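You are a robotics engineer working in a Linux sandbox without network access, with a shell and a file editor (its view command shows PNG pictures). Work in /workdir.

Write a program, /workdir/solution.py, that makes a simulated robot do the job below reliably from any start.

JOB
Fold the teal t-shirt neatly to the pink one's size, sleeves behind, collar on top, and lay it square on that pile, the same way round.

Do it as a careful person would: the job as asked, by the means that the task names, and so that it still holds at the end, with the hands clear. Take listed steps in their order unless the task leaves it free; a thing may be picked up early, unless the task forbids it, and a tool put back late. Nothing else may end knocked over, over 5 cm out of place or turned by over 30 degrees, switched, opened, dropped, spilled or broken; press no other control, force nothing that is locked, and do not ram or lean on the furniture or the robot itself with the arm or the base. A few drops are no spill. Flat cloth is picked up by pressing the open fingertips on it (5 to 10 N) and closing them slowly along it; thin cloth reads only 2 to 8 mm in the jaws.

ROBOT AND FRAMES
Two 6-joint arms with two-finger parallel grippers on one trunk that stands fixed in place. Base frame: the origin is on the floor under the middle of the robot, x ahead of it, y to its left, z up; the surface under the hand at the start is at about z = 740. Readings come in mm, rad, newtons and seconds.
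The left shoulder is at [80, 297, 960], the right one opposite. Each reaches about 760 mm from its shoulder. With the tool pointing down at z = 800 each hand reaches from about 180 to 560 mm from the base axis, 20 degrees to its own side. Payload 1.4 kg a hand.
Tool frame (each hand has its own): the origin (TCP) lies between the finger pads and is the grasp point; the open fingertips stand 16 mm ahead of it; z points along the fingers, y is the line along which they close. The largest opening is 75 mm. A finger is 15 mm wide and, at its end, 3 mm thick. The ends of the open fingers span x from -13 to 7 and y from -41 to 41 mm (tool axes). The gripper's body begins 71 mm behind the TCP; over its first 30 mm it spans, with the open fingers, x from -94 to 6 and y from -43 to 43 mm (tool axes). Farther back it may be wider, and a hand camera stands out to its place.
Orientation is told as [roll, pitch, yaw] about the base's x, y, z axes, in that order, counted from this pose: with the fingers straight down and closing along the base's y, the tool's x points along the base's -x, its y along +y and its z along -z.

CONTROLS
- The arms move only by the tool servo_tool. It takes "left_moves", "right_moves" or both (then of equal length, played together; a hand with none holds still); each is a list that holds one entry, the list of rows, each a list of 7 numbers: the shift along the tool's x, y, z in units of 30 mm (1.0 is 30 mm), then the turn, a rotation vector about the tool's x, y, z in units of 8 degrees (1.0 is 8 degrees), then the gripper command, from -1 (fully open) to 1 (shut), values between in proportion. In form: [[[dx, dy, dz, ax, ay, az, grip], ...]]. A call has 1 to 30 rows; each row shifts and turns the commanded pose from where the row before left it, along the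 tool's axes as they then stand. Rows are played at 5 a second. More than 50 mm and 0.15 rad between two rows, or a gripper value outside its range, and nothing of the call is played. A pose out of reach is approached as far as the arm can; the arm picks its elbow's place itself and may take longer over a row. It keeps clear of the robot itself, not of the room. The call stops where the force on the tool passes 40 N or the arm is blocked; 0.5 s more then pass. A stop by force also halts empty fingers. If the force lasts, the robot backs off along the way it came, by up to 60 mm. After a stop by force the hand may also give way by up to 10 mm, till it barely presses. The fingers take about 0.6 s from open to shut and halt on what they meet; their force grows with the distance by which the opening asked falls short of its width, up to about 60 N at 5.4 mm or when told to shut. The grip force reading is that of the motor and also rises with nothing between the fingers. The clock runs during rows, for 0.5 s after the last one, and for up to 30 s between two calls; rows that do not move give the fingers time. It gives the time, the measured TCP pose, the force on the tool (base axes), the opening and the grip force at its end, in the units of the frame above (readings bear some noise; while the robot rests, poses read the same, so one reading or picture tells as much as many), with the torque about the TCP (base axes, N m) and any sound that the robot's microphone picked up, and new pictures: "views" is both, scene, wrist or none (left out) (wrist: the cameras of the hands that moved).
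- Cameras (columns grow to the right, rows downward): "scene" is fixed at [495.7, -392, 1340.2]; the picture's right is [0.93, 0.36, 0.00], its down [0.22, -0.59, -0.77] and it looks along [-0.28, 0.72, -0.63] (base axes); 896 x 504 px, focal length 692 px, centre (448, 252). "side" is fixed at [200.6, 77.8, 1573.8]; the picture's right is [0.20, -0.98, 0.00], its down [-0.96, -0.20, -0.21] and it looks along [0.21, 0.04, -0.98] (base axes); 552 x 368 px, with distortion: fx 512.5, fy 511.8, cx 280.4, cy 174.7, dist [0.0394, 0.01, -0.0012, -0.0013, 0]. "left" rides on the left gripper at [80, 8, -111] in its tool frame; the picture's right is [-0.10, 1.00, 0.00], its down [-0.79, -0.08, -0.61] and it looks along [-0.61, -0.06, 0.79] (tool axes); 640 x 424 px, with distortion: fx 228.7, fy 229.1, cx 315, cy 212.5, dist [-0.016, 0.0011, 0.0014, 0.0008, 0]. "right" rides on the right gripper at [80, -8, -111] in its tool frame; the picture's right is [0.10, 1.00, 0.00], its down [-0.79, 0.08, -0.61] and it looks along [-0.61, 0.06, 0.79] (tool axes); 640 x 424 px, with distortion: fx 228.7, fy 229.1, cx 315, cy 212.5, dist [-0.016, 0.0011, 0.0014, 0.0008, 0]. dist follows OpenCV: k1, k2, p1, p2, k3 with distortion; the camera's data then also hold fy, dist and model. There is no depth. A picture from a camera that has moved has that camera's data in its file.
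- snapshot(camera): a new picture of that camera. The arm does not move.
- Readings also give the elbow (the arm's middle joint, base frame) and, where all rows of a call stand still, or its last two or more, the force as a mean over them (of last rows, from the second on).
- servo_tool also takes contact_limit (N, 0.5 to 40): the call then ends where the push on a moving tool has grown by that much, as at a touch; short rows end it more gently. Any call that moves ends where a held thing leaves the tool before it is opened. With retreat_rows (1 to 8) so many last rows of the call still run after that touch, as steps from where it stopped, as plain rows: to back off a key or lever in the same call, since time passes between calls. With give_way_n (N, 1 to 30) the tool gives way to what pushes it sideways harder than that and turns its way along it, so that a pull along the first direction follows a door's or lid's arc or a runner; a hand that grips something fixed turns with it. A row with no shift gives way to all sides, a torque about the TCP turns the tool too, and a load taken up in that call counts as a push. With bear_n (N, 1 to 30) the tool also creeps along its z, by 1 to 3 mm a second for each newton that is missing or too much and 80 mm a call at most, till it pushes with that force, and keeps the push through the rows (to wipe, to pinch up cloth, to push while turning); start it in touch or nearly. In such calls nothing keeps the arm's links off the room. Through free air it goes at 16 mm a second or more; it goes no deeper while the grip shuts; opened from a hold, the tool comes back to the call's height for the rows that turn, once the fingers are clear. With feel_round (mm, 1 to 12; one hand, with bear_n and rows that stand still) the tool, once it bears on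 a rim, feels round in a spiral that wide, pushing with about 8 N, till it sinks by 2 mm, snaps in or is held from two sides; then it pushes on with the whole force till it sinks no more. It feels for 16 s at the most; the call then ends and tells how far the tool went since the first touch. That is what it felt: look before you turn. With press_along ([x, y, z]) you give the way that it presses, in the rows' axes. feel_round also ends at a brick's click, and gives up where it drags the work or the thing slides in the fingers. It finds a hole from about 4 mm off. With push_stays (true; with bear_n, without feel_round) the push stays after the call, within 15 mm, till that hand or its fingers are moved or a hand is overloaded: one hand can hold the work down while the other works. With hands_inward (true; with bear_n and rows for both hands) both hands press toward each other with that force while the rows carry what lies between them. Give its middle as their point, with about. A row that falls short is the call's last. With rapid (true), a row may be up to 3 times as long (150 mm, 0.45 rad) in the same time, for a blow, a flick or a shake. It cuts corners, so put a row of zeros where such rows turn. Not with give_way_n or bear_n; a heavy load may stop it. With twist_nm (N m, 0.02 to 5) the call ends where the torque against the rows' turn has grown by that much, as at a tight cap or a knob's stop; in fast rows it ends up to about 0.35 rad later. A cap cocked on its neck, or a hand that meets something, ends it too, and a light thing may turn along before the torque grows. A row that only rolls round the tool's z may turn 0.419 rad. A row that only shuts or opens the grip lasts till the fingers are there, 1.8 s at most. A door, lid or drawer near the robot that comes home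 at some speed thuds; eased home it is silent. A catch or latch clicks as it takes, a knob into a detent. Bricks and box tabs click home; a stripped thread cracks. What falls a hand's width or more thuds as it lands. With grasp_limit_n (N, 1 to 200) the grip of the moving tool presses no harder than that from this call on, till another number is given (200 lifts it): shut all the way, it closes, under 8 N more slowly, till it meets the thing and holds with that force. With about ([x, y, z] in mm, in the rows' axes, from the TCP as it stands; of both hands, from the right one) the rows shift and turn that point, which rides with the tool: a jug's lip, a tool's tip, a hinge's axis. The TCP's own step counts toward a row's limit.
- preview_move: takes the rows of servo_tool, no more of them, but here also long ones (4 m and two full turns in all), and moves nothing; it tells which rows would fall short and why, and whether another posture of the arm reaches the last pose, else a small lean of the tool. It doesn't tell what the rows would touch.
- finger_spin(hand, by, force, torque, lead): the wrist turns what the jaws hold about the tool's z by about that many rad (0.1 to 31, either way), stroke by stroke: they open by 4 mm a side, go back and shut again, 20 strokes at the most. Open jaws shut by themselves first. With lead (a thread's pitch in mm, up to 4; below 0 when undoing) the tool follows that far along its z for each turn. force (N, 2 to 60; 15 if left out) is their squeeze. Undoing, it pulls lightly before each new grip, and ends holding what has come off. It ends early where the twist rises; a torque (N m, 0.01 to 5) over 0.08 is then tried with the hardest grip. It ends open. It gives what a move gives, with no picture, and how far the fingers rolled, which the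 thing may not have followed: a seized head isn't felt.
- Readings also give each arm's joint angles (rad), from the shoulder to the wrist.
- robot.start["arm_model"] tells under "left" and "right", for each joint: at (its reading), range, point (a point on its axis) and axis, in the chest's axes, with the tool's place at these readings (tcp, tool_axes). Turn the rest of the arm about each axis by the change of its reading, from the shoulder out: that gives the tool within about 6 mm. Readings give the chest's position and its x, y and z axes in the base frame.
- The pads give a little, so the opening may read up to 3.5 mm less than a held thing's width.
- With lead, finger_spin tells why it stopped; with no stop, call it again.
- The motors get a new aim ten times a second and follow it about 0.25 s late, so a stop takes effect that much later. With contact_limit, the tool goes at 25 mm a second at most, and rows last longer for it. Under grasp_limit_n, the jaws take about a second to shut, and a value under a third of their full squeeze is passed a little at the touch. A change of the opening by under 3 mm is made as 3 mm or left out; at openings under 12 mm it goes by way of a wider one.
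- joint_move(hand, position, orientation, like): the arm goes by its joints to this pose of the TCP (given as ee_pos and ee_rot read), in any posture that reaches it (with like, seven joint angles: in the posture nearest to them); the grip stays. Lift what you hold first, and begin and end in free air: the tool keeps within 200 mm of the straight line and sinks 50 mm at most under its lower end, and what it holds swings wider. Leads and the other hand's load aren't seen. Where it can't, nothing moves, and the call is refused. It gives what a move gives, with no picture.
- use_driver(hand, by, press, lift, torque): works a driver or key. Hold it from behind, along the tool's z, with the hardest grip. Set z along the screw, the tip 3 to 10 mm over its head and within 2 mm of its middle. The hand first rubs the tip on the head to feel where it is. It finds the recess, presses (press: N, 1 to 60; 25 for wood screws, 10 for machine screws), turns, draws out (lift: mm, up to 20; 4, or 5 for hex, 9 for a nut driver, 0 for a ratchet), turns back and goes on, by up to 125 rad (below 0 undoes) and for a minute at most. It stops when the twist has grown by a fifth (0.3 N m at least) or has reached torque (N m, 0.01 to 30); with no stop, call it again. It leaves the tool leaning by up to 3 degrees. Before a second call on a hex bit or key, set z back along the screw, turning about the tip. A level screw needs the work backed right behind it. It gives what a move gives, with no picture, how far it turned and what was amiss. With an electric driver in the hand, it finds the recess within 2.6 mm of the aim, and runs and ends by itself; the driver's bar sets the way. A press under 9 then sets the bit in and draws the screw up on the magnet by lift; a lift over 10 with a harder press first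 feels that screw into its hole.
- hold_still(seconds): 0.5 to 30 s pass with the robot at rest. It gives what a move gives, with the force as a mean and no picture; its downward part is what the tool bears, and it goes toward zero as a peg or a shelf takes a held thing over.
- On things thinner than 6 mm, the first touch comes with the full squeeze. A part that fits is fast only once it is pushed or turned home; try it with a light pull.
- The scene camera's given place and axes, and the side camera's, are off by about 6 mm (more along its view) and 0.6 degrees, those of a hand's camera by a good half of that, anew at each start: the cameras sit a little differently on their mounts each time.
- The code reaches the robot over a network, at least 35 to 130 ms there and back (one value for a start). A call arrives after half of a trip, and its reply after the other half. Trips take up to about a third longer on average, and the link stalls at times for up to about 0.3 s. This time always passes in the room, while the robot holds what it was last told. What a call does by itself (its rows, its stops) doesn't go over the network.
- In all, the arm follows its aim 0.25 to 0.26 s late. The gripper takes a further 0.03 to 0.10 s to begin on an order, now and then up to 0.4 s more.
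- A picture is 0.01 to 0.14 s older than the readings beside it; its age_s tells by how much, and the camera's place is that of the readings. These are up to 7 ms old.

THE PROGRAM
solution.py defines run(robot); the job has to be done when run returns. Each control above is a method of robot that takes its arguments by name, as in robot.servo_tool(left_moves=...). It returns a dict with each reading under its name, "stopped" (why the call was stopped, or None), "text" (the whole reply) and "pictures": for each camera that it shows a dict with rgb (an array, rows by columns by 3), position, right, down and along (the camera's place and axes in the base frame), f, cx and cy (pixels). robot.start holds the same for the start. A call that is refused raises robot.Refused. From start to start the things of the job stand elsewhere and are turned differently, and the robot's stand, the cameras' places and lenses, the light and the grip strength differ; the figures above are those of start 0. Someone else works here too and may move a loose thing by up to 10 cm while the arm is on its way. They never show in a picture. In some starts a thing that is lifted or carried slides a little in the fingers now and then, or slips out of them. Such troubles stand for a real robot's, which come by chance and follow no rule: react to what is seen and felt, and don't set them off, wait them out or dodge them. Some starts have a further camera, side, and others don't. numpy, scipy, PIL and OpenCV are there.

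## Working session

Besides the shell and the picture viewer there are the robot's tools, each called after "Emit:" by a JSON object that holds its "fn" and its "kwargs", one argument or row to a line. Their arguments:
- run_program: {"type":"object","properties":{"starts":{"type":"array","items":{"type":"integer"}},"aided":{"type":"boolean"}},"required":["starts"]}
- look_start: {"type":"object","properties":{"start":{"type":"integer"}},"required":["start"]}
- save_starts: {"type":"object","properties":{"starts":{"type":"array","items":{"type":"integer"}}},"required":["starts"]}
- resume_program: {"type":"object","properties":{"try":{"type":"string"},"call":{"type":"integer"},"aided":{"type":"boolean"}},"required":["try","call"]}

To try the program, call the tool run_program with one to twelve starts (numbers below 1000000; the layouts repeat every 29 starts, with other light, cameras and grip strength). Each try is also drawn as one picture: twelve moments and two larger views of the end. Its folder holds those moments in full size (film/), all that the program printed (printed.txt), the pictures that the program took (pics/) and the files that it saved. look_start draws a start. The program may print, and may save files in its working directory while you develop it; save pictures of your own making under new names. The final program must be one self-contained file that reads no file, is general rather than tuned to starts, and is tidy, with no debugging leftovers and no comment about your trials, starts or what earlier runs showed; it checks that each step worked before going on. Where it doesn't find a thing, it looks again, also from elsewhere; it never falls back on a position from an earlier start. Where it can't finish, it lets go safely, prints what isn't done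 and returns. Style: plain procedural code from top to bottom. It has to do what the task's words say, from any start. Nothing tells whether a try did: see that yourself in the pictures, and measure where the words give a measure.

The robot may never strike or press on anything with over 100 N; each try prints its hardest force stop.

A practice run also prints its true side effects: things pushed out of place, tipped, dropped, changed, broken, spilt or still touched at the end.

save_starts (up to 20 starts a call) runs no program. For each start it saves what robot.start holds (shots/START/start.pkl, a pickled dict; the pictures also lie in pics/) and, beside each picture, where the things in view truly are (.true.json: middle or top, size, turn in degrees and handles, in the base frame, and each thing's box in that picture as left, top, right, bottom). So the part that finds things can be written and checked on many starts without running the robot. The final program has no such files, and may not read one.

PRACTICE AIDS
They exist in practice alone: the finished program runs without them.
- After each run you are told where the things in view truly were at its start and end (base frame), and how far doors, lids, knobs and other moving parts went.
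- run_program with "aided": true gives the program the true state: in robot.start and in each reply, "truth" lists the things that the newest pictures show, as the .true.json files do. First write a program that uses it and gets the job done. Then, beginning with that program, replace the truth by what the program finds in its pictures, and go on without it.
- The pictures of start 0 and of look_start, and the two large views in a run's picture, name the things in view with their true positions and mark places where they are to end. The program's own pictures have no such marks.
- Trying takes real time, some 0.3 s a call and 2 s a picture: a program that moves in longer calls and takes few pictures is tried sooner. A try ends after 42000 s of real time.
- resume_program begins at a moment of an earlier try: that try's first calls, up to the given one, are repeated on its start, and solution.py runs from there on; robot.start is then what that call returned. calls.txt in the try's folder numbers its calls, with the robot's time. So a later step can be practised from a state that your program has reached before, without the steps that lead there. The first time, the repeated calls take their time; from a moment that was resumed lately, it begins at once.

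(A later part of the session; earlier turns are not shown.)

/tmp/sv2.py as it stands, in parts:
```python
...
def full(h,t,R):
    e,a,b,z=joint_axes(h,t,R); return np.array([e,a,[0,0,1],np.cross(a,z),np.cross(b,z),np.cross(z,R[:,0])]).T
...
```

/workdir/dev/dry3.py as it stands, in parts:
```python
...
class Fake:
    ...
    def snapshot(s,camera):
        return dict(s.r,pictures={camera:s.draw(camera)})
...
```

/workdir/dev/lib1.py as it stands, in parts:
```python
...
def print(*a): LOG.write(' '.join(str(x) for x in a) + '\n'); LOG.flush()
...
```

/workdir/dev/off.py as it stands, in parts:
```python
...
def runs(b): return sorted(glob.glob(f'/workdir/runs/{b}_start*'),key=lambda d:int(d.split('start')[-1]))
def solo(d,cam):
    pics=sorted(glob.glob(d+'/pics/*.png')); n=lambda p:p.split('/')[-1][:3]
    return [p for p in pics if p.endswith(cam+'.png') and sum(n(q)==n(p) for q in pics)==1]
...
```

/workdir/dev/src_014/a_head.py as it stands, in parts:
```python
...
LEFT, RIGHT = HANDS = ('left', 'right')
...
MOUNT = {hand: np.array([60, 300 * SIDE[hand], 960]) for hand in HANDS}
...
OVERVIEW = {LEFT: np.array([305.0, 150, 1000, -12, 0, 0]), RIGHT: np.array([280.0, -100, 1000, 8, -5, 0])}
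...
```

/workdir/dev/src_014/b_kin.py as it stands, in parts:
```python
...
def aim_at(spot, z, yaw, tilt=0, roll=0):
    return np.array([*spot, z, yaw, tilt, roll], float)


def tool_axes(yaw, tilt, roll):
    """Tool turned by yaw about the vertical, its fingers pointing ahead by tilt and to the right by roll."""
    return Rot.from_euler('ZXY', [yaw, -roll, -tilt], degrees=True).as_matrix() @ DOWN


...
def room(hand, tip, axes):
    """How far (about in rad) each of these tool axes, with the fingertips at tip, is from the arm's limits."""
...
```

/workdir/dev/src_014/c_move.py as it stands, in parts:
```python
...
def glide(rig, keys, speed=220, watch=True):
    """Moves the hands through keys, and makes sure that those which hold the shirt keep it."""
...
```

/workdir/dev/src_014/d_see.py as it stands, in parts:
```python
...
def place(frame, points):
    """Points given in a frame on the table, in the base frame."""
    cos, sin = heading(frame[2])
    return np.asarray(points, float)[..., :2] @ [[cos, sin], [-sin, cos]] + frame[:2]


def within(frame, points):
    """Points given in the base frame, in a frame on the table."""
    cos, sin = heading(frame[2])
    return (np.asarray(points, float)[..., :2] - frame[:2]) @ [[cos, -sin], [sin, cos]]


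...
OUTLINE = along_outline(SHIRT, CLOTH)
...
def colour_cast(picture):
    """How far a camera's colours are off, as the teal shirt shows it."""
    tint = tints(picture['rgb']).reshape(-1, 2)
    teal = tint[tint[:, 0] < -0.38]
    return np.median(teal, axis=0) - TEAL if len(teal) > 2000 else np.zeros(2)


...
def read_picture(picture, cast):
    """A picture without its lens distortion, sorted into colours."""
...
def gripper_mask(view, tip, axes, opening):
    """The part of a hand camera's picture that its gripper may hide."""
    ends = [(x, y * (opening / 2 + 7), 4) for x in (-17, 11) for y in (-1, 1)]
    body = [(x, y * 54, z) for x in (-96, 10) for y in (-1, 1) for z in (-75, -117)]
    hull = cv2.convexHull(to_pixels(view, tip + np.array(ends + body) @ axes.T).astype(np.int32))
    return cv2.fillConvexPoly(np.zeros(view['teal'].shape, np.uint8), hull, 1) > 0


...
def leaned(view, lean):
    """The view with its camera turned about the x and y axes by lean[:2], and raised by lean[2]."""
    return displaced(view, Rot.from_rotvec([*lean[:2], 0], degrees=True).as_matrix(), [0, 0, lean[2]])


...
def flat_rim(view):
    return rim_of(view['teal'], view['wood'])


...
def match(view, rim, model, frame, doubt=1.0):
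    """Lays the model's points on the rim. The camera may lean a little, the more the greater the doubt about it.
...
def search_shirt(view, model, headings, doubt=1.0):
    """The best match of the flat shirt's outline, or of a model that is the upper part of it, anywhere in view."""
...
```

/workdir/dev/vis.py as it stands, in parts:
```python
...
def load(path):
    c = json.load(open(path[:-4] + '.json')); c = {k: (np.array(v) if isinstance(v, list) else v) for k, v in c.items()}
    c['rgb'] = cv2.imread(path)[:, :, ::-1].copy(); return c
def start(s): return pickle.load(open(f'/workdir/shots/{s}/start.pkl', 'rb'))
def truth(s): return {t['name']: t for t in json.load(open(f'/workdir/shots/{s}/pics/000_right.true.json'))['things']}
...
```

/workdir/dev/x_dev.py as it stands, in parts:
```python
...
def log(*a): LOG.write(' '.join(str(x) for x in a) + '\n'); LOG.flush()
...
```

View /tmp/a.png

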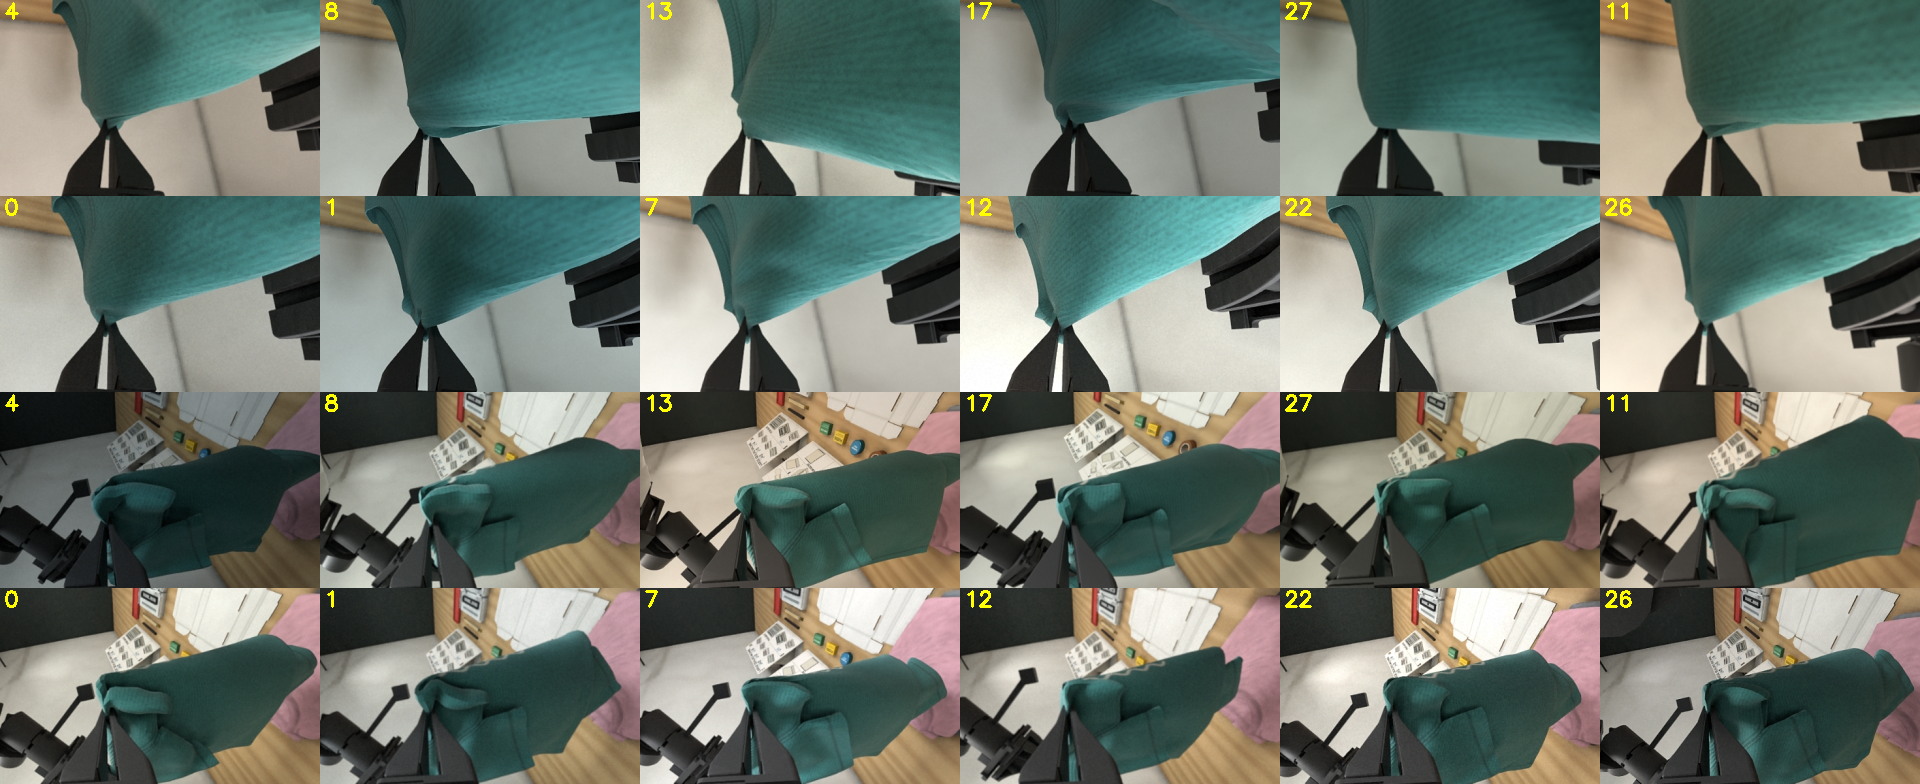

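```bash
cd /workdir; cat dev/kin.py | head -40; python3 - <<'EOF'
import pickle,numpy as np
s=pickle.load(open('/workdir/shots/8/start.pkl','rb'))
print([k for k in s if k!='pictures']); print(s['arm_model']['left'])
EOF
grep -n "def pose" -A4 dev/base.py; cat runs/014_start8/pics/012_left.json | tr -d ' \n' | cut -c1-700
```

```text
SIDE = {'left': 1.0, 'right': -1.0}
def ik(h, p, R):
    """Joint angles (turn, shoulder, elbow, wrist pitch, wrist side, roll), wrist point; None if too far."""
    z, x = R[:, 2], R[:, 0]
    w = p - 166 * z - 44 * x - [60, 300 * SIDE[h], 960]
    q1 = np.arctan2(w[1], w[0]); e = np.array([np.cos(q1), np.sin(q1), 0]); a = np.array([-e[1], e[0], 0])
    q5 = np.arcsin(np.clip(z @ a, -1, 1)); pitch = np.arctan2(z @ e, z[2]) % (2 * np.pi)
    r, up = w @ e - 20 - 74 * np.sin(pitch), w[2] - 74 * np.cos(pitch)
    d = np.hypot(r, up); c = (d * d - 264 ** 2 - 252.3 ** 2) / (2 * 264 * 252.3)
    if abs(c) > 1: return None
    bend = np.arccos(c); q2 = np.arctan2(r, up) - np.arctan2(252.3 * np.sin(bend), 264 + 252.3 * c)
    q3 = bend + 0.24; q4 = pitch - q2 - q3
    b = np.cos(pitch) * e - np.sin(pitch) * np.array([0, 0, 1.])
    q6 = np.arctan2(np.cross(b, x) @ z, b @ x)
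    return np.array([q1, q2, q3, q4, q5, q6])
def margin(h, p, R):
    q = ik(h, p, R)
    if q is None: return -1.0
    return min(q[2] - 0.5, 3.0 - q[2], 1.5 - abs(q[3]), 1.45 - abs(q[4]), 2.0 - abs(q[5]), 2.0 - q[1])
def leaned(yaw, lean, toward):
    """Tool with that yaw, its fingers leaning by lean degrees toward the compass direction toward."""
    t = np.radians(toward)
    return Rot.from_rotvec(np.radians(lean) * np.array([np.sin(t), -np.cos(t), 0])).as_matrix() @ ori(yaw)
def radial(h, p): return np.degrees(np.arctan2(p[1] - 300 * SIDE[h], p[0] - 60))
['stopped', 'text', 'clock', 'left_ee_pos', 'left_ee_rot', 'left_ft_force', 'left_torque', 'left_grip_width', 'left_grasp_force', 'left_joint angles', 'left_elbow', 'right_ee_pos', 'right_ee_rot', 'right_ft_force', 'right_torque', 'right_grip_width', 'right_grasp_force', 'right_joint angles', 'right_elbow', 'chest position', 'chest axes', 'arm_model']
{'at': [0.19164, 0.11694, 0.0, 1.81392, 1.22191, 1.56434, 0.18989], 'range': [[-2.58309, 3.01942], [-1.53589, 2.05949], [0.0, 0.0], [0.03491, 3.05433], [-1.53589, 1.53589], [0.03491, 3.10669], [-2.05949, 2.05949]], 'point': [[60.0, 300.0, -40.9], [79.6, 296.2, 0.0], [79.6, 296.2, 0.0], [109.8, 290.3, 262.2], [355.7, 242.6, 232.1], [393.7, 235.3, 157.6], [354.5, 242.6, 122.8]], 'axis': [[0.0, 0.0, -1.0], [0.1905, 0.9817, 0.0], [0.0, 0.0, 0.0], [0.1905, 0.9817, 0.0], [0.1905, 0.9817, 0.0], [0.9816, -0.1905, -0.0112], [0.0122, 0.0041, 0.9999]], 'slides': [False, False, False, False, False, False, False], 'tcp': [308.9, 242.2, -7.7], 'tool_axes': [[-0.9999, 0.0018, 0.0122], [0.0017, 1.0, -0.0042], [-0.0122, -0.0041, -0.9999]]}
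7:def pose(r, h):
8-    return np.array(r[h + '_ee_pos'], float), Rot.from_euler('xyz', r[h + '_ee_rot']).as_matrix() @ R0
9-def ori(yaw=0, tilt=0, roll=0):
10-    """yaw about z; tilt>0 points the fingers away (along the yaw direction)"""
11-    return Rot.from_euler('ZYX', [yaw, -tilt, roll], degrees=True).as_matrix() @ R0
{"position":[514.7,445.7,999.5],"right":[0.9962,0.0686,-0.0534],"down":[0.0869,-0.7938,0.6019],"along":[-0.0011,-0.6043,-0.7968],"f":228.7,"cx":315.0,"cy":212.5,"fy":229.1,"dist":[-0.016,0.0011,0.0014,0.0008,0],"model":"radial","age_s":0.112}
```

```bash
cd /workdir; cat > /tmp/j1.py <<'EOF'
import sys; sys.path.insert(0,'/workdir/dev')
from off import *
k={}
for f in ('base','kin'): exec(open(f'/workdir/dev/{f}.py').read(),k)
def joints(h,tip,ax):
    q=k['ik'](h,tip-16*ax[:,2],ax); e=np.array([np.cos(q[0]),np.sin(q[0]),0]); up=np.array([0,0,1.]); d=lambda a:e*np.sin(a)+up*np.cos(a); a=np.cross(up,e)
    S=MOUNT[h]+20*e; E=S+264*d(q[1]); W=E+252.3*d(q[1]+q[2]-0.24); p=q[1]+q[2]+q[3]; V=W+74*d(p)
    return np.array([up,a,a,a,d(p+np.pi/2),ax[:,2]]),np.array([MOUNT[h],S,E,W,V,V]),q
data={}
for d in runs('013')+runs('014'):
    s=int(d.split('start')[-1]); t=vis.truth(s)['teal t-shirt']; oc=np.array(t['own_corners'])[:,:2]; o=(oc[0]+oc[1])/2; w=(oc[0]-oc[1])+(oc[3]-oc[2])
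    F=np.r_[o,np.degrees(np.arctan2(-w[0],w[1]))]; st=vis.start(s)
    for h in HANDS:
        c=st['pictures'][h]; p,R=k['pose'](st,h); mp,mA=R.T@(np.array(c['position'])-p),np.array([c['right'],c['down'],c['along']])@R
        P=solo(d,h); P=[f'{d}/pics/000_{h}.png',P[0]]+[x for x in P if 10<int(x.split('/')[-1][:3])<16][:1]
        for path in P:
            c=vis.load(path); v=read_picture(c,colour_cast(vis.load(f'{d}/pics/000_{h}.png')))
            ax=v['axes'].T@mA; u,_,vt=np.linalg.svd(ax); ax=u@vt; tip=v['position']-ax@mp+16*ax[:,2]
            v.update(pivot=tip,free=~gripper_mask(v,tip,ax,75 if '000' in path else 22))
            fr,lean,met=search_shirt(v,OUTLINE,[0],30); fr,l2,met=match(leaned(v,lean),flat_rim(v),OUTLINE,fr,30); v2=leaned(leaned(v,lean),l2)
            if met<0.8: print('skip',path,met); continue
            turn=Rot.from_rotvec([0,0,F[2]-fr[2]],degrees=True)*Rot.from_matrix(v2['axes'].T@v['axes'])
            sh=np.r_[place(F,within(fr,tip)),v2['pivot'][2]]-tip
            data.setdefault((s,h),[]).append((tip,ax,turn.as_rotvec(degrees=True),sh,path.split('/')[-1][:3],d[-11:]))
        l=[x for x in open(d+'/log.txt')]
pickle.dump(data,open('/tmp/jd.pkl','wb'))
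for key in list(data)[:6]:
    for tip,ax,turn,sh,n,d in data[key]: print(key,n,np.degrees(joints(key[1],tip,ax)[2]).round(),'turn',turn,'shift',sh)
EOF
time python3 /tmp/j1.py
```

```text
skip /workdir/runs/013_start11/pics/013_right.png 0.7983348751156337
(4, 'left') 000 [-24.   5.  91.  84.  -0. -24.] turn [ 0.9 -3.9 -2.1] shift [-8.7  0.5  6.3]
(4, 'left') 002 [-29.  12.  83.  84.  -0. -17.] turn [ 0.7 -4.1 -2. ] shift [-7.5  0.5  6.3]
(4, 'left') 012 [-6. 32. 85. 66. -2. 72.] turn [ 1.  -3.7 -2.3] shift [4.9 6.9 5.6]
(4, 'left') 000 [-24.   5.  91.  84.  -0. -24.] turn [ 0.9 -3.9 -2.1] shift [-8.7  0.5  6.3]
(4, 'left') 002 [-29.  12.  83.  84.  -0. -17.] turn [ 0.8 -4.1 -1.9] shift [-7.2  0.8  6.6]
(4, 'left') 012 [-6. 32. 85. 66. -2. 71.] turn [ 1.  -3.6 -2.3] shift [4.7 6.7 5.5]
(4, 'right') 000 [45. 19. 78. 84. -0. 45.] turn [ 1.4 -2.7 -3.6] shift [-6.4  6.8  6.5]
(4, 'right') 003 [37. 12. 83. 82.  3. 29.] turn [ 1.1 -2.6 -3.5] shift [-5.4  5.   8.1]
(4, 'right') 013 [ 38.  56.  43.  77.   1. -27.] turn [ 1.6 -2.4 -4. ] shift [-4.7  1.7  4. ]
(4, 'right') 000 [45. 19. 78. 84. -0. 45.] turn [ 1.4 -2.7 -3.6] shift [-6.4  6.8  6.5]
(4, 'right') 003 [37. 12. 84. 82.  3. 28.] turn [ 1.1 -2.6 -3.5] shift [-5.6  4.9  8.1]
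(4, 'right') 013 [ 38.  56.  43.  77.   1. -27.] turn [ 1.6 -2.4 -4. ] shift [-4.8  1.7  3.9]
(8, 'left') 000 [-11.   7. 104.  70.  -0. -11.] turn [-1.1 -3.3  0.1] shift [-10.9  -5.3   6.3]
(8, 'left') 002 [-29.  12.  83.  84.  -0. -17.] turn [-2.2 -2.8  0.1] shift [-13.8  -4.6   6.5]
(8, 'left') 012 [ 3. 50. 54. 79.  1. 83.] turn [-0.8 -3.2  0.1] shift [-1.6  9.8  4.8]
(8, 'left') 000 [-11.   7. 104.  70.  -0. -11.] turn [-1.1 -3.3  0.1] shift [-10.9  -5.3   6.3]
(8, 'left') 002 [-29.  12.  83.  84.  -0. -17.] turn [-2.2 -2.8  0.1] shift [-13.8  -4.6   6.5]
(8, 'left') 012 [ 3. 50. 54. 79.  1. 83.] turn [-0.8 -3.1  0.1] shift [-2.2 10.5  4.3]
(8, 'right') 000 [48. 24. 81. 74.  0. 48.] turn [-2.9 -1.5 -2.2] shift [ 2.  -3.3 -1.6]
(8, 'right') 003 [36. 12. 84. 82.  3. 28.] turn [-2.8 -0.8 -2.2] shift [-0.5 -3.4 -0.2]
(8, 'right') 013 [ 38.  58.  41.  59.  12. -33.] turn [-2.   0.6 -2.8] shift [-0.1 -4.8 -6.8]
(8, 'right') 000 [48. 24. 81. 74.  0. 48.] turn [-2.9 -1.5 -2.2] shift [ 2.  -3.3 -1.6]
(8, 'right') 003 [36. 12. 84. 82.  3. 28.] turn [-2.8 -0.8 -2.2] shift [-0.5 -3.4 -0.2]
(8, 'right') 013 [ 37.  58.  40.  59.  12. -33.] turn [-1.9  0.6 -2.8] shift [ 0.  -4.8 -6.7]
(9, 'left') 000 [-26.   6.  96.  77.  -1. -26.] turn [0.9 1.7 1.4] shift [ 2.6  6.6 -2.5]
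(9, 'left') 002 [-29.  12.  83.  84.  -0. -17.] turn [0.8 1.5 1.6] shift [ 2.8  7.8 -3.2]
(9, 'left') 012 [-9. 33. 82. 63.  0. 68.] turn [-0.6  1.5  1.5] shift [ 2.2 -1.4 -6.1]
(9, 'right') 000 [46. 22. 85. 73. -0. 46.] turn [-2.1 -1.5 -2.1] shift [-3.2 -3.2  4.9]
(9, 'right') 003 [37. 12. 83. 82.  3. 29.] turn [-2.4 -1.  -2.1] shift [-4.4 -4.3  6.6]
(9, 'right') 013 [ 34.  58.  39.  70.   5. -34.] turn [-1.8 -0.3 -2.7] shift [-2.2 -6.5  2.7]
real	0m31.603s
user	0m30.528s
sys	0m1.591s
```

```bash
cd /workdir; cat > /tmp/j2.py <<'EOF'
exec(open('/tmp/j1.py').read().split('data={}')[0])
exec(open('/workdir/dev/clear.py').read(),k)
rng=np.random.default_rng(0); st=vis.start(0); out={}
S=np.c_[place(np.array([220,150,0]),OUTLINE[::20]),np.full(len(OUTLINE[::20]),742)]
for h in HANDS:
    c=st['pictures'][h]; p,R=k['pose'](st,h); mp,mA=R.T@(np.array(c['position'])-p),np.array([c['right'],c['down'],c['along']])@R
    C=[]
    while len(C)<500:
        aim=rng.uniform([260,-20 if h==LEFT else -260,900,-100,-15,-70],[620,380 if h==LEFT else 250,1180,100,70,70]); ax=tool_axes(*aim[3:]); tip=aim[:3]
        if room(h,tip,ax[None])[0]<0.2: continue
        if k['wall_y'](h,tip-16*ax[:,2],ax)>440 or k['body_gap'](h,tip-16*ax[:,2],ax)<30: continue
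        q=(S-(tip-16*ax[:,2]+ax@mp))@(mA@ax.T).T; uv=q[:,:2]/q[:,2:]*229+[315,212]
        vis_=(q[:,2]>0)&(uv[:,0]>5)&(uv[:,0]<635)&(uv[:,1]>5)&(uv[:,1]<420)&~((abs(uv[:,0]-320)<110)&(uv[:,1]>190))
        if vis_.mean()<0.75 or np.linalg.norm(q,axis=1).mean()>560: continue
        A,P,qq=joints(h,tip,ax)
        J=np.hstack([np.vstack([A.T*3,np.cross(A,tip-P).T*np.pi/180]),np.vstack([np.zeros((3,3)),ax]),np.vstack([ax*3,np.zeros((3,3))]),np.vstack([np.zeros((3,3)),np.eye(3)]),np.vstack([np.eye(3)*3,np.zeros((3,3))])])
        C.append((aim,J,qq))
    M=np.eye(18)*0.01; ch=[]
    for i in range(13):
        j=max((j for j in range(len(C)) if j not in ch),key=lambda j:np.linalg.slogdet(M+C[j][1].T@C[j][1])[1]); ch.append(j); M+=C[j][1].T@C[j][1]
    cur=OVERVIEW[h]; seq=[]
    while ch:
        j=min(ch,key=lambda j:np.abs((C[j][0]-cur)*[1,1,1,4,4,4]).max()); ch.remove(j); cur=C[j][0]; seq.append(cur.round().astype(int).tolist()); print(h,seq[-1],np.degrees(C[j][2]).round())
    out[h]=seq
open('/workdir/dev/x_cal.py','w').write('POSES = %r\n'%out+'''
def _run(robot):
    rig = dict(robot=robot, now=robot.start, opening={h: 22 for h in HANDS}, aim={h: np.zeros(6) for h in HANDS},
               errors={h: dict(shift=np.zeros(2), turn=np.zeros(3), height=0.0) for h in HANDS},
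               cast={camera: colour_cast(picture) for camera, picture in robot.start['pictures'].items()})
    got = []
    for h, park in ((LEFT, {LEFT: OVERVIEW[LEFT], RIGHT: aim_at((260, -480), 1000, 0)}), (RIGHT, {LEFT: aim_at((230, 400), 1000, 0), RIGHT: OVERVIEW[RIGHT]})):
        glide(rig, [{LEFT: OVERVIEW[LEFT]}], 240); glide(rig, [park], 240)
        for aim in [OVERVIEW[h]] + POSES[h]:
            try: glide(rig, [{h: np.array(aim, float)}], 230)
            except Trouble as t: log('trouble', t)
            r = robot.snapshot(camera=h); got.append((h, {k: v for k, v in r.items() if k != 'truth'}))
    if not os.environ.get('DRY'): pickle.dump(got, open('cal.pkl', 'wb'))
''')
EOF
python3 /tmp/j2.py; cat src/a_head.py src/b_kin.py src/c_move.py src/d_see.py src/e_job.py dev/x_dev.py dev/x_cal.py > solution.py; echo 'VAR={}' >> solution.py; cd /tmp/dry/12; python3 /workdir/dev/dry3.py 12 v | cut -c1-150
```

```text
Still running in the background as job /tmp/bash_jobs.1000/38289f007897 (pid 9184).
```

```bash
cat /tmp/bash_jobs.1000/38289f007897/stdout /tmp/bash_jobs.1000/38289f007897/stderr; ps aux | grep python | head; grep -n "def body_gap" -A5 /workdir/dev/clear.py | head -3
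```

```text
agent     9208  0.0  0.0   4320  2624 ?        S    10:37   0:00 grep python
18:def body_gap(h,p,R):
19-    P,G=_frames(h,p,R)
20-    if P is None: return -99
```

```bash
kill -- -$(cat /tmp/bash_jobs.1000/38289f007897/pid); cd /workdir; python3 - <<'EOF'
s=open('/tmp/j2.py').read()
a=s.index("        if room(h,tip"); b=s.index("        q=(S-"); c=s.index("        A,P,qq=")
s=s[:a]+s[b:c]+s[a:b]+s[c:]
s=s.replace("while len(C)<500:","for it in range(120000):").replace("vis_.mean()<0.75","vis_.mean()<0.6").replace("    M=np.eye(18)","    print(len(C)); C=C[:800]\n    M=np.eye(18)").replace("[0]<0.2","[0]<0.12").replace("<30: continue","<15: continue")
open('/tmp/j2.py','w').write(s)
EOF
timeout 300 python3 /tmp/j2.py && cat src/a_head.py src/b_kin.py src/c_move.py src/d_see.py src/e_job.py dev/x_dev.py dev/x_cal.py > solution.py && echo 'VAR={}' >> solution.py && cd /tmp/dry/12 && timeout 100 python3 /workdir/dev/dry3.py 12 | cut -c1-150
```

```text
1300
left [450, -9, 924, 33, 37, 2] [-47.  47.  51.  73.  36. -78.]
left [367, 110, 946, 59, -13, -1] [-19.  23.  84.  76. -12. -77.]
left [268, 225, 904, 5, 2, 50] [ 16.   3. 131.  55. -49.  14.]
left [267, 199, 933, 29, -7, 64] [ 20.  -8. 145.  40. -64.  -7.]
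left [333, -10, 968, 36, 37, 70] [-62.  -6. 151. -33.  44. -94.]
left [302, -13, 906, 27, 51, 66] [-72.   9. 153. -42.  59. -98.]
left [266, 4, 1003, -10, 66, 62] [-66. -29. 160. -28.  33. -71.]
left [458, 320, 936, -91, -5, 1] [-6. 30. 74. 78.  5. 85.]
left [284, 304, 1009, -74, 27, -47] [  6. -60. 144.  47. -20.  83.]
left [286, 232, 923, -64, -1, -65] [-62.  -4. 145.  36.  65.   4.]
left [350, 70, 1086, -95, -8, -37] [-58.  13.  73.  77.  34.  39.]
left [380, 348, 1052, -27, 56, -65] [ -2. -47. 154.  -3.   6.  67.]
left [278, 377, 1050, 4, 48, -61] [-29. -43. 141.  39.  64.  24.]
2188
right [337, -134, 923, -12, -15, -8] [19. 27. 85. 77. 14. 29.]
right [365, -151, 914, 50, 32, -59] [  1.  38.  88.  79.  61. -46.]
right [303, -90, 903, 50, 69, -69] [  7.  19. 165. -78.  62.  57.]
right [300, 215, 989, -18, 44, -68] [ 75.  24. 109. -19. -47.  92.]
right [299, 241, 925, 1, 60, -58] [ 76.  35. 106. -29. -46.  78.]
right [292, 239, 921, -30, 1, -26] [63. 48. 52. 53. -3. 93.]
right [263, -27, 943, 36, 35, 67] [ 82.  33.  94.  76. -70.  38.]
right [351, -197, 904, 8, 68, 48] [ 52.  -3. 165. -45. -57. -27.]
right [437, -156, 910, 76, 58, 67] [ 12.  12. 162. -69.  34. -78.]
right [600, -133, 915, 86, 65, 60] [  4.  37. 110. -33.  59. -83.]
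right [565, -161, 934, 96, 64, 16] [  -1.   54.   49.   76.   65. -105.]
right [287, -44, 910, 79, -10, 3] [ 55.  33.  77.  78.  -7. -23.]
right [263, -124, 948, 90, 53, 37] [ 26. -50. 159.  17.  34. -65.]
12                              rows 11 gap 407@0 margin {'l': 0.22} body {'l': 41} wall 424 lean {'l': 50} <<<
12                              rows 4 gap 500@3 margin {'l': 0.33} body {'l': 17} wall 426 lean {'l': 64} <<<
12                              rows 8 gap 227@7 margin {'l': 0.07} body {'l': 24} wall 403 lean {'l': 74} <<<
12                              rows 5 gap 214@0 margin {'l': 0.19} body {'l': 40} wall 414 lean {'l': 79} <<<
12                              rows 21 gap 288@0 margin {'l': 0.03} body {'l': 99} wall 424 lean {'l': 5} <<<
12                              rows 9 gap 512@0 margin {'l': 0.22} body {'l': 99} wall 436 lean {'l': 53} <<<
12                              rows 7 gap 309@6 margin {'l': 0.3} body {'l': 22} wall 479 lean {'l': 65} <<<
12                              rows 9 gap 269@0 margin {'l': 0.24} body {'l': 99} wall 437 lean {'l': 76} <<<
12                              rows 7 gap 472@6 margin {'l': 0.32} body {'l': 99} wall 432 lean {'l': 71} <<<
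12                              rows 11 gap 412@10 margin {'l': 0.07} body {'l': 99} wall 422 lean {'l': 7} <<<
12                              rows 10 gap 374@9 margin {'l': 0.03, 'r': 0.03} body {'l': 99, 'r': 99} wall 462 lean {'l': 0, 'r': 4} <<<
12                              rows 2 gap 374@0 margin {'r': 0.06} body {'r': 99} wall 462 lean {'r': 4} <<<
12                              rows 5 gap 384@0 margin {'r': 0.07} body {'r': 99} wall 462 lean {'r': 17} <<<
12                              rows 11 gap 453@0 margin {'r': 0.13} body {'r': 99} wall 462 lean {'r': 64} <<<
12                              rows 7 gap 414@6 margin {'r': 0.13} body {'r': 16} wall 462 lean {'r': 83} <<<
12                              rows 8 gap 54@7 margin {'r': 0.1} body {'r': 22} wall 462 lean {'r': 74} <<<
12                              rows 3 gap 45@1 margin {'r': 0.45} body {'r': 32} wall 462 lean {'r': 75} <<<
12                              rows 9 gap 49@0 margin {'r': 0.38} body {'r': 33} wall 462 lean {'r': 26} <<<
12                              rows 18 gap 90@0 margin {'r': 0.04} body {'r': 67} wall 462 lean {'r': 71} <<<
12                              rows 6 gap 129@0 margin {'r': 0.13} body {'r': 32} wall 462 lean {'r': 75} <<<
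12                              rows 10 gap 367@0 margin {'r': 0.04} body {'r': 15} wall 462 lean {'r': 78} <<<
12                              rows 5 gap 480@0 margin {'r': 0.27} body {'r': 73} wall 462 lean {'r': 78} <<<
12                              rows 8 gap 505@0 margin {'r': 0.15} body {'r': 99} wall 462 lean {'r': 65} <<<
12                              rows 12 gap 246@11 margin {'r': 0.14} body {'r': 92} wall 462 lean {'r': 10} <<<
12                              rows 12 gap 256@0 margin {'r': 0.22} body {'r': 82} wall 462 lean {'r': 61} <<<
12 time 72
```

```bash
cd /workdir; sed -i 's/\[284, 304, 1009/[290, 280, 1009/; s/\[380, 348, 1052/[380, 300, 1052/; s/\[278, 377, 1050/[290, 320, 1050/; s/aim_at((230, 400), 1000, 0)/aim_at((260, 350), 1000, 0)/; s/\[300, 215, 989/[310, 130, 989/; s/\[299, 241, 925/[320, 140, 935/; s/\[292, 239, 921/[310, 130, 921/' dev/x_cal.py; cat src/a_head.py src/b_kin.py src/c_move.py src/d_see.py src/e_job.py dev/x_dev.py dev/x_cal.py > solution.py && echo 'VAR={}' >> solution.py && cd /tmp/dry/12 && timeout 100 python3 /workdir/dev/dry3.py 12 v | awk '{print $5}' | tr '\n' ' ';  timeout 100 python3 /workdir/dev/dry3.py 12 v | grep -o 'wall [0-9]*' | tr '\n' ' '
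```

```text
106@3 128@0 428@0 285@8 288@0 407@0 500@3 227@7 209@2 214@0 288@0 495@8 309@6 252@6 267@0 400@6 388@2 344@9 344@0 357@0 433@0 410@6 125@7 125@0 135@0 97@14 125@0 364@0 476@0 504@0 195@11 204@0  wall 335 wall 313 wall 313 wall 310 wall 306 wall 424 wall 426 wall 403 wall 297 wall 414 wall 424 wall 419 wall 475 wall 338 wall 419 wall 431 wall 395 wall 402 wall 402 wall 402 wall 402 wall 402 wall 402 wall 402 wall 402 wall 402 wall 402 wall 402 wall 402 wall 402 wall 402 wall 402 
```

Emit:
{"fn": "run_program", "kwargs": {
  "starts": [8,13,27,11,4,17,22,9],
  "aided": true
}}

```text
start 8: the program ran to its end; ended at 77 s after 62 calls; force stops 0; side effects: none; picture: runs/015_start8/film.png
truly, at the start (base frame, mm): teal t-shirt middle [506.0, 202.0, 742.0], its own corners (two of the hem, then the upper outer ends) [[248.0, 386.0, 742.0], [245.0, 22.0, 743.0], [630.0, -74.0, 743.0], [635.0, 475.0, 743.0]], the middle of its top edge [730.0, 200.0, 742.0], 100% lying open; folded pink t-shirt middle [404.0, -269.0, 771.0], turned -92.0 degrees; folded grey t-shirt middle [401.0, -268.0, 750.0], turned -94.0 degrees
truly, at the end (base frame, mm): teal t-shirt middle [506.0, 202.0, 742.0], its own corners (two of the hem, then the upper outer ends) [[248.0, 386.0, 742.0], [245.0, 22.0, 743.0], [630.0, -74.0, 743.0], [635.0, 475.0, 743.0]], the middle of its top edge [730.0, 200.0, 742.0], 100% lying open; folded pink t-shirt middle [404.0, -269.0, 771.0], turned -92.0 degrees; folded grey t-shirt middle [401.0, -268.0, 750.0], turned -94.0 degrees; white card box inner wall middle [363.0, -438.0, 741.0], turned to 0.0 degrees (shut 90.0, open 0.0); white card box wall top middle [363.0, -460.0, 741.0], turned to 0.0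 degrees (shut 90.0, open 0.0); white card box right front ear middle [262.0, -482.0, 741.0], turned to 0.0 degrees (shut 90.0, open 0.0); white card box front wall middle [363.0, -483.0, 741.0], turned to -0.0 degrees (shut 90.0, open 0.0); white card box left front ear middle [463.0, -482.0, 741.0], turned to 0.0 degrees (shut 90.0, open 0.0)
truly, parts that move: white card box right front ear turns from 90 (shut) to 0 (open) degrees: 0 at the start, 0 to 0 on the way, 0 at the end; white card box right side turns from 90 (shut) to 0 (open) degrees: 0 at the start, 0 to 0 on the way, 0 at the end; white card box front wall turns from 90 (shut) to 0 (open) degrees: -0 at the start, -0 to -0 on the way, -0 at the end; white card box wall top turns from 90 (shut) to 0 (open) degrees: 0 at the start, 0 to 0 on the way, 0 at the end; white card box inner wall turns from 90 (shut) to 0 (open) degrees: 0 at the start, 0 to 0 on the way, 0 at the end; white card box left front ear turns from 90 (shut) to 0 (open) degrees: 0 at the start, 0 to 0 on the way, 0 at the end; white card box left side turns from 90 (shut) to 0 (open) degrees: 0 at the start, 0 to 0 on the way, 0 at the end; white card box back wall turns from 90 (shut) to 0 (open) degrees: -0 at the start, -0 to -0 on the way, -0 at the end

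start 13: the program ran to its end; ended at 74 s after 62 calls; force stops 0; side effects: none; picture: runs/015_start13/film.png
truly, at the start (base frame, mm): teal t-shirt middle [473.0, 185.0, 742.0], its own corners (two of the hem, then the upper outer ends) [[210.0, 363.0, 742.0], [217.0, -2.0, 743.0], [605.0, -87.0, 743.0], [595.0, 462.0, 743.0]], the middle of its top edge [697.0, 189.0, 742.0], 100% lying open; folded pink t-shirt middle [500.0, -288.0, 771.0], turned -84.0 degrees; folded grey t-shirt middle [500.0, -281.0, 750.0], turned -86.0 degrees
truly, at the end (base frame, mm): teal t-shirt middle [473.0, 185.0, 742.0], its own corners (two of the hem, then the upper outer ends) [[210.0, 363.0, 742.0], [217.0, -2.0, 743.0], [605.0, -87.0, 743.0], [595.0, 462.0, 743.0]], the middle of its top edge [697.0, 189.0, 742.0], 100% lying open; folded pink t-shirt middle [500.0, -288.0, 771.0], turned -84.0 degrees; folded grey t-shirt middle [500.0, -281.0, 750.0], turned -86.0 degrees; white card box inner wall middle [363.0, -438.0, 741.0], turned to 0.0 degrees (shut 90.0, open 0.0); white card box wall top middle [363.0, -460.0, 741.0], turned to 0.0 degrees (shut 90.0, open 0.0); white card box right front ear middle [263.0, -482.0, 741.0], turned to 0.0 degrees (shut 90.0, open 0.0); white card box front wall middle [363.0, -483.0, 741.0], turned to -0.0 degrees (shut 90.0, open 0.0); white card box left front ear middle [463.0, -482.0, 741.0], turned to 0.0 degrees (shut 90.0, open 0.0)
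truly, parts that move: white card box right front ear turns from 90 (shut) to 0 (open) degrees: 0 at the start, 0 to 0 on the way, 0 at the end; white card box right side turns from 90 (shut) to 0 (open) degrees: 0 at the start, 0 to 0 on the way, 0 at the end; white card box front wall turns from 90 (shut) to 0 (open) degrees: -0 at the start, -0 to -0 on the way, -0 at the end; white card box wall top turns from 90 (shut) to 0 (open) degrees: 0 at the start, 0 to 0 on the way, 0 at the end; white card box inner wall turns from 90 (shut) to 0 (open) degrees: 0 at the start, 0 to 0 on the way, 0 at the end; white card box left front ear turns from 90 (shut) to 0 (open) degrees: 0 at the start, 0 to 0 on the way, 0 at the end; white card box back wall turns from 90 (shut) to 0 (open) degrees: -0 at the start, -0 to -0 on the way, -0 at the end; white card box left side turns from 90 (shut) to 0 (open) degrees: 0 at the start, 0 to 0 on the way, 0 at the end

start 27: the program ran to its end; ended at 76 s after 62 calls; force stops 0; side effects: none; picture: runs/015_start27/film.png
truly, at the start (base frame, mm): teal t-shirt middle [545.0, 167.0, 742.0], its own corners (two of the hem, then the upper outer ends) [[285.0, 349.0, 742.0], [285.0, -15.0, 743.0], [672.0, -108.0, 742.0], [672.0, 441.0, 743.0]], the middle of its top edge [769.0, 167.0, 742.0], 100% lying open; folded pink t-shirt middle [463.0, -305.0, 771.0], turned -89.0 degrees; folded grey t-shirt middle [460.0, -301.0, 750.0], turned -92.0 degrees
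truly, at the end (base frame, mm): teal t-shirt middle [545.0, 167.0, 742.0], its own corners (two of the hem, then the upper outer ends) [[285.0, 349.0, 742.0], [285.0, -15.0, 743.0], [672.0, -108.0, 742.0], [672.0, 441.0, 743.0]], the middle of its top edge [769.0, 167.0, 742.0], 100% lying open; folded pink t-shirt middle [463.0, -305.0, 771.0], turned -89.0 degrees; folded grey t-shirt middle [460.0, -301.0, 750.0], turned -92.0 degrees; white card box inner wall middle [413.0, -438.0, 741.0], turned to 0.0 degrees (shut 90.0, open 0.0); white card box right front ear middle [312.0, -482.0, 741.0], turned to 0.0 degrees (shut 90.0, open 0.0); white card box wall top middle [413.0, -460.0, 741.0], turned to 0.0 degrees (shut 90.0, open 0.0); white card box front wall middle [413.0, -483.0, 741.0], turned to -0.0 degrees (shut 90.0, open 0.0)
truly, parts that move: white card box right front ear turns from 90 (shut) to 0 (open) degrees: 0 at the start, 0 to 0 on the way, 0 at the end; white card box right side turns from 90 (shut) to 0 (open) degrees: 0 at the start, 0 to 0 on the way, 0 at the end; white card box front wall turns from 90 (shut) to 0 (open) degrees: -0 at the start, -0 to -0 on the way, -0 at the end; white card box wall top turns from 90 (shut) to 0 (open) degrees: 0 at the start, 0 to 0 on the way, 0 at the end; white card box inner wall turns from 90 (shut) to 0 (open) degrees: 0 at the start, 0 to 0 on the way, 0 at the end; white card box left front ear turns from 90 (shut) to 0 (open) degrees: 0 at the start, 0 to 0 on the way, 0 at the end; white card box left side turns from 90 (shut) to 0 (open) degrees: 0 at the start, 0 to 0 on the way, 0 at the end; white card box right back ear turns from 90 (shut) to 0 (open) degrees: 0 at the start, 0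 to 0 on the way, 0 at the end

start 11: the program ran to its end; ended at 77 s after 62 calls; force stops 0; side effects: none; picture: runs/015_start11/film.png
truly, at the start (base frame, mm): teal t-shirt middle [462.0, 153.0, 742.0], its own corners (two of the hem, then the upper outer ends) [[204.0, 337.0, 742.0], [201.0, -27.0, 743.0], [586.0, -123.0, 743.0], [591.0, 426.0, 743.0]], the middle of its top edge [686.0, 151.0, 742.0], 100% lying open; folded pink t-shirt middle [379.0, -293.0, 771.0], turned -88.0 degrees; folded grey t-shirt middle [377.0, -288.0, 750.0], turned -90.0 degrees
truly, at the end (base frame, mm): teal t-shirt middle [462.0, 153.0, 742.0], its own corners (two of the hem, then the upper outer ends) [[204.0, 337.0, 742.0], [201.0, -27.0, 743.0], [586.0, -123.0, 743.0], [591.0, 426.0, 743.0]], the middle of its top edge [686.0, 151.0, 742.0], 100% lying open; folded pink t-shirt middle [379.0, -293.0, 771.0], turned -88.0 degrees; folded grey t-shirt middle [377.0, -288.0, 750.0], turned -90.0 degrees; white card box inner wall middle [363.0, -488.0, 741.0], turned to 0.0 degrees (shut 90.0, open 0.0)
truly, parts that move: white card box right front ear turns from 90 (shut) to 0 (open) degrees: 0 at the start, 0 to 0 on the way, 0 at the end; white card box inner wall turns from 90 (shut) to 0 (open) degrees: 0 at the start, 0 to 0 on the way, 0 at the end; white card box wall top turns from 90 (shut) to 0 (open) degrees: 0 at the start, 0 to 0 on the way, 0 at the end; white card box front wall turns from 90 (shut) to 0 (open) degrees: -0 at the start, -0 to -0 on the way, -0 at the end; white card box left front ear turns from 90 (shut) to 0 (open) degrees: 0 at the start, 0 to 0 on the way, 0 at the end; white card box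 left side turns from 90 (shut) to 0 (open) degrees: 0 at the start, 0 to 0 on the way, 0 at the end; white card box right side turns from 90 (shut) to 0 (open) degrees: 0 at the start, 0 to 0 on the way, 0 at the end; white card box back wall turns from 90 (shut) to 0 (open) degrees: -0 at the start, -0 to -0 on the way, -0 at the end

start 4: the program ran to its end; ended at 75 s after 62 calls; force stops 0; side effects: none; picture: runs/015_start4/film.png
truly, at the start (base frame, mm): teal t-shirt middle [441.0, 136.0, 742.0], its own corners (two of the hem, then the upper outer ends) [[180.0, 316.0, 742.0], [183.0, -49.0, 743.0], [571.0, -137.0, 742.0], [565.0, 412.0, 742.0]], the middle of its top edge [665.0, 138.0, 742.0], 100% lying open; folded pink t-shirt middle [391.0, -301.0, 771.0], turned -97.0 degrees; folded grey t-shirt middle [389.0, -304.0, 750.0], turned -100.0 degrees
truly, at the end (base frame, mm): teal t-shirt middle [441.0, 136.0, 742.0], its own corners (two of the hem, then the upper outer ends) [[180.0, 316.0, 742.0], [183.0, -49.0, 743.0], [571.0, -137.0, 742.0], [565.0, 412.0, 742.0]], the middle of its top edge [665.0, 138.0, 742.0], 100% lying open; folded pink t-shirt middle [391.0, -301.0, 771.0], turned -97.0 degrees; folded grey t-shirt middle [389.0, -304.0, 750.0], turned -100.0 degrees
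truly, parts that move: white card box inner wall turns from 90 (shut) to 0 (open) degrees: 0 at the start, 0 to 0 on the way, 0 at the end; white card box wall top turns from 90 (shut) to 0 (open) degrees: 0 at the start, 0 to 0 on the way, 0 at the end; white card box front wall turns from 90 (shut) to 0 (open) degrees: -0 at the start, -0 to -0 on the way, -0 at the end; white card box left front ear turns from 90 (shut) to 0 (open) degrees: 0 at the start, 0 to 0 on the way, 0 at the end; white card box left side turns from 90 (shut) to 0 (open) degrees: 0 at the start, 0 to 0 on the way, 0 at the end; white card box back wall turns from 90 (shut) to 0 (open) degrees: -0 at the start, -0 to -0 on the way, -0 at the end; white card box left back ear turns from 90 (shut) to 0 (open) degrees: 0 at the start, 0 to 0 on the way, 0 at the end; white card box lid turns from 90 (shut) to 0 (open) degrees: 0 at the start, 0 to 0 on the way, 0 at the end

start 17: the program ran to its end; ended at 71 s after 62 calls; force stops 0; side effects: none; picture: runs/015_start17/film.png
truly, at the start (base frame, mm): teal t-shirt middle [473.0, 132.0, 742.0], its own corners (two of the hem, then the upper outer ends) [[218.0, 320.0, 742.0], [209.0, -45.0, 743.0], [594.0, -146.0, 743.0], [606.0, 403.0, 743.0]], the middle of its top edge [697.0, 126.0, 742.0], 100% lying open; folded pink t-shirt middle [433.0, -314.0, 771.0], turned -101.0 degrees; folded grey t-shirt middle [431.0, -316.0, 750.0], turned -104.0 degrees
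truly, at the end (base frame, mm): teal t-shirt middle [473.0, 132.0, 742.0], its own corners (two of the hem, then the upper outer ends) [[218.0, 320.0, 742.0], [209.0, -45.0, 743.0], [594.0, -146.0, 743.0], [606.0, 403.0, 743.0]], the middle of its top edge [697.0, 126.0, 742.0], 100% lying open; folded pink t-shirt middle [433.0, -314.0, 771.0], turned -101.0 degrees; folded grey t-shirt middle [431.0, -316.0, 750.0], turned -104.0 degrees; white card box inner wall middle [313.0, -488.0, 741.0], turned to 0.0 degrees (shut 90.0, open 0.0); white card box wall top middle [313.0, -510.0, 741.0], turned to 0.0 degrees (shut 90.0, open 0.0); white card box front wall middle [313.0, -533.0, 741.0], turned to -0.0 degrees (shut 90.0, open 0.0)
truly, parts that move: white card box inner wall turns from 90 (shut) to 0 (open) degrees: 0 at the start, 0 to 0 on the way, 0 at the end; white card box wall top turns from 90 (shut) to 0 (open) degrees: 0 at the start, 0 to 0 on the way, 0 at the end; white card box front wall turns from 90 (shut) to 0 (open) degrees: -0 at the start, -0 to -0 on the way, -0 at the end; white card box left front ear turns from 90 (shut) to 0 (open) degrees: 0 at the start, 0 to 0 on the way, 0 at the end; white card box left side turns from 90 (shut) to 0 (open) degrees: 0 at the start, 0 to 0 on the way, 0 at the end; white card box back wall turns from 90 (shut) to 0 (open) degrees: -0 at the start, -0 to -0 on the way, -0 at the end; white card box left back ear turns from 90 (shut) to 0 (open) degrees: 0 at the start, 0 to 0 on the way, 0 at the end; white card box lid turns from 90 (shut) to 0 (open) degrees: 0 at the start, 0 to 0 on the way, 0 at the end

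start 22: the program ran to its end; ended at 77 s after 62 calls; force stops 0; side effects: none; picture: runs/015_start22/film.png
truly, at the start (base frame, mm): teal t-shirt middle [483.0, 137.0, 742.0], its own corners (two of the hem, then the upper outer ends) [[241.0, 342.0, 742.0], [208.0, -21.0, 743.0], [585.0, -148.0, 742.0], [634.0, 399.0, 742.0]], the middle of its top edge [706.0, 117.0, 742.0], 100% lying open; folded pink t-shirt middle [335.0, -330.0, 771.0], turned -81.0 degrees; folded grey t-shirt middle [335.0, -321.0, 750.0], turned -84.0 degrees; white card box inner wall middle [313.0, -488.0, 741.0], turned to 0.0 degrees (shut 90.0, open 0.0)
truly, at the end (base frame, mm): teal t-shirt middle [483.0, 137.0, 742.0], its own corners (two of the hem, then the upper outer ends) [[241.0, 342.0, 742.0], [208.0, -21.0, 743.0], [585.0, -148.0, 742.0], [634.0, 399.0, 742.0]], the middle of its top edge [706.0, 117.0, 742.0], 100% lying open; folded pink t-shirt middle [335.0, -330.0, 771.0], turned -81.0 degrees; folded grey t-shirt middle [335.0, -321.0, 750.0], turned -84.0 degrees
truly, parts that move: white card box inner wall turns from 90 (shut) to 0 (open) degrees: 0 at the start, 0 to 0 on the way, 0 at the end; white card box wall top turns from 90 (shut) to 0 (open) degrees: 0 at the start, 0 to 0 on the way, 0 at the end; white card box front wall turns from 90 (shut) to 0 (open) degrees: -0 at the start, -0 to -0 on the way, -0 at the end; white card box left front ear turns from 90 (shut) to 0 (open) degrees: 0 at the start, 0 to 0 on the way, 0 at the end; white card box left side turns from 90 (shut) to 0 (open) degrees: 0 at the start, 0 to 0 on the way, 0 at the end; white card box left back ear turns from 90 (shut) to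 0 (open) degrees: 0 at the start, 0 to 0 on the way, 0 at the end; white card box right front ear turns from 90 (shut) to 0 (open) degrees: 0 at the start, 0 to 0 on the way, 0 at the end; white card box right side turns from 90 (shut) to 0 (open) degrees: 0 at the start, 0 to 0 on the way, 0 at the end

start 9: the program ran to its end; ended at 72 s after 62 calls; force stops 0; side effects: none; picture: runs/015_start9/film.png
truly, at the start (base frame, mm): teal t-shirt middle [485.0, 133.0, 742.0], its own corners (two of the hem, then the upper outer ends) [[212.0, 296.0, 742.0], [240.0, -68.0, 743.0], [632.0, -131.0, 743.0], [591.0, 417.0, 743.0]], the middle of its top edge [708.0, 150.0, 742.0], 100% lying open; folded pink t-shirt middle [391.0, -296.0, 771.0], turned -102.0 degrees; folded grey t-shirt middle [389.0, -296.0, 750.0], turned -105.0 degrees
truly, at the end (base frame, mm): teal t-shirt middle [485.0, 133.0, 742.0], its own corners (two of the hem, then the upper outer ends) [[212.0, 296.0, 742.0], [240.0, -68.0, 743.0], [632.0, -131.0, 743.0], [591.0, 417.0, 743.0]], the middle of its top edge [708.0, 150.0, 742.0], 100% lying open; folded pink t-shirt middle [391.0, -296.0, 771.0], turned -102.0 degrees; folded grey t-shirt middle [389.0, -296.0, 750.0], turned -105.0 degrees; white card box inner wall middle [363.0, -488.0, 741.0], turned to 0.0 degrees (shut 90.0, open 0.0); white card box wall top middle [363.0, -510.0, 741.0], turned to 0.0 degrees (shut 90.0, open 0.0); white card box right front ear middle [262.0, -532.0, 741.0], turned to 0.0 degrees (shut 90.0, open 0.0)
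truly, parts that move: white card box right front ear turns from 90 (shut) to 0 (open) degrees: 0 at the start, 0 to 0 on the way, 0 at the end; white card box inner wall turns from 90 (shut) to 0 (open) degrees: 0 at the start, 0 to 0 on the way, 0 at the end; white card box wall top turns from 90 (shut) to 0 (open) degrees: 0 at the start, 0 to 0 on the way, 0 at the end; white card box front wall turns from 90 (shut) to 0 (open) degrees: -0 at the start, -0 to -0 on the way, -0 at the end; white card box right side turns from 90 (shut) to 0 (open) degrees: 0 at the start, 0 to 0 on the way, 0 at the end; white card box left front ear turns from 90 (shut) to 0 (open) degrees: 0 at the start, 0 to 0 on the way, 0 at the end; white card box left side turns from 90 (shut) to 0 (open) degrees: 0 at the start, 0 to 0 on the way, 0 at the end; white card box back wall turns from 90 (shut) to 0 (open) degrees: -0 at the start, -0 to -0 on the way, -0 at the end
```

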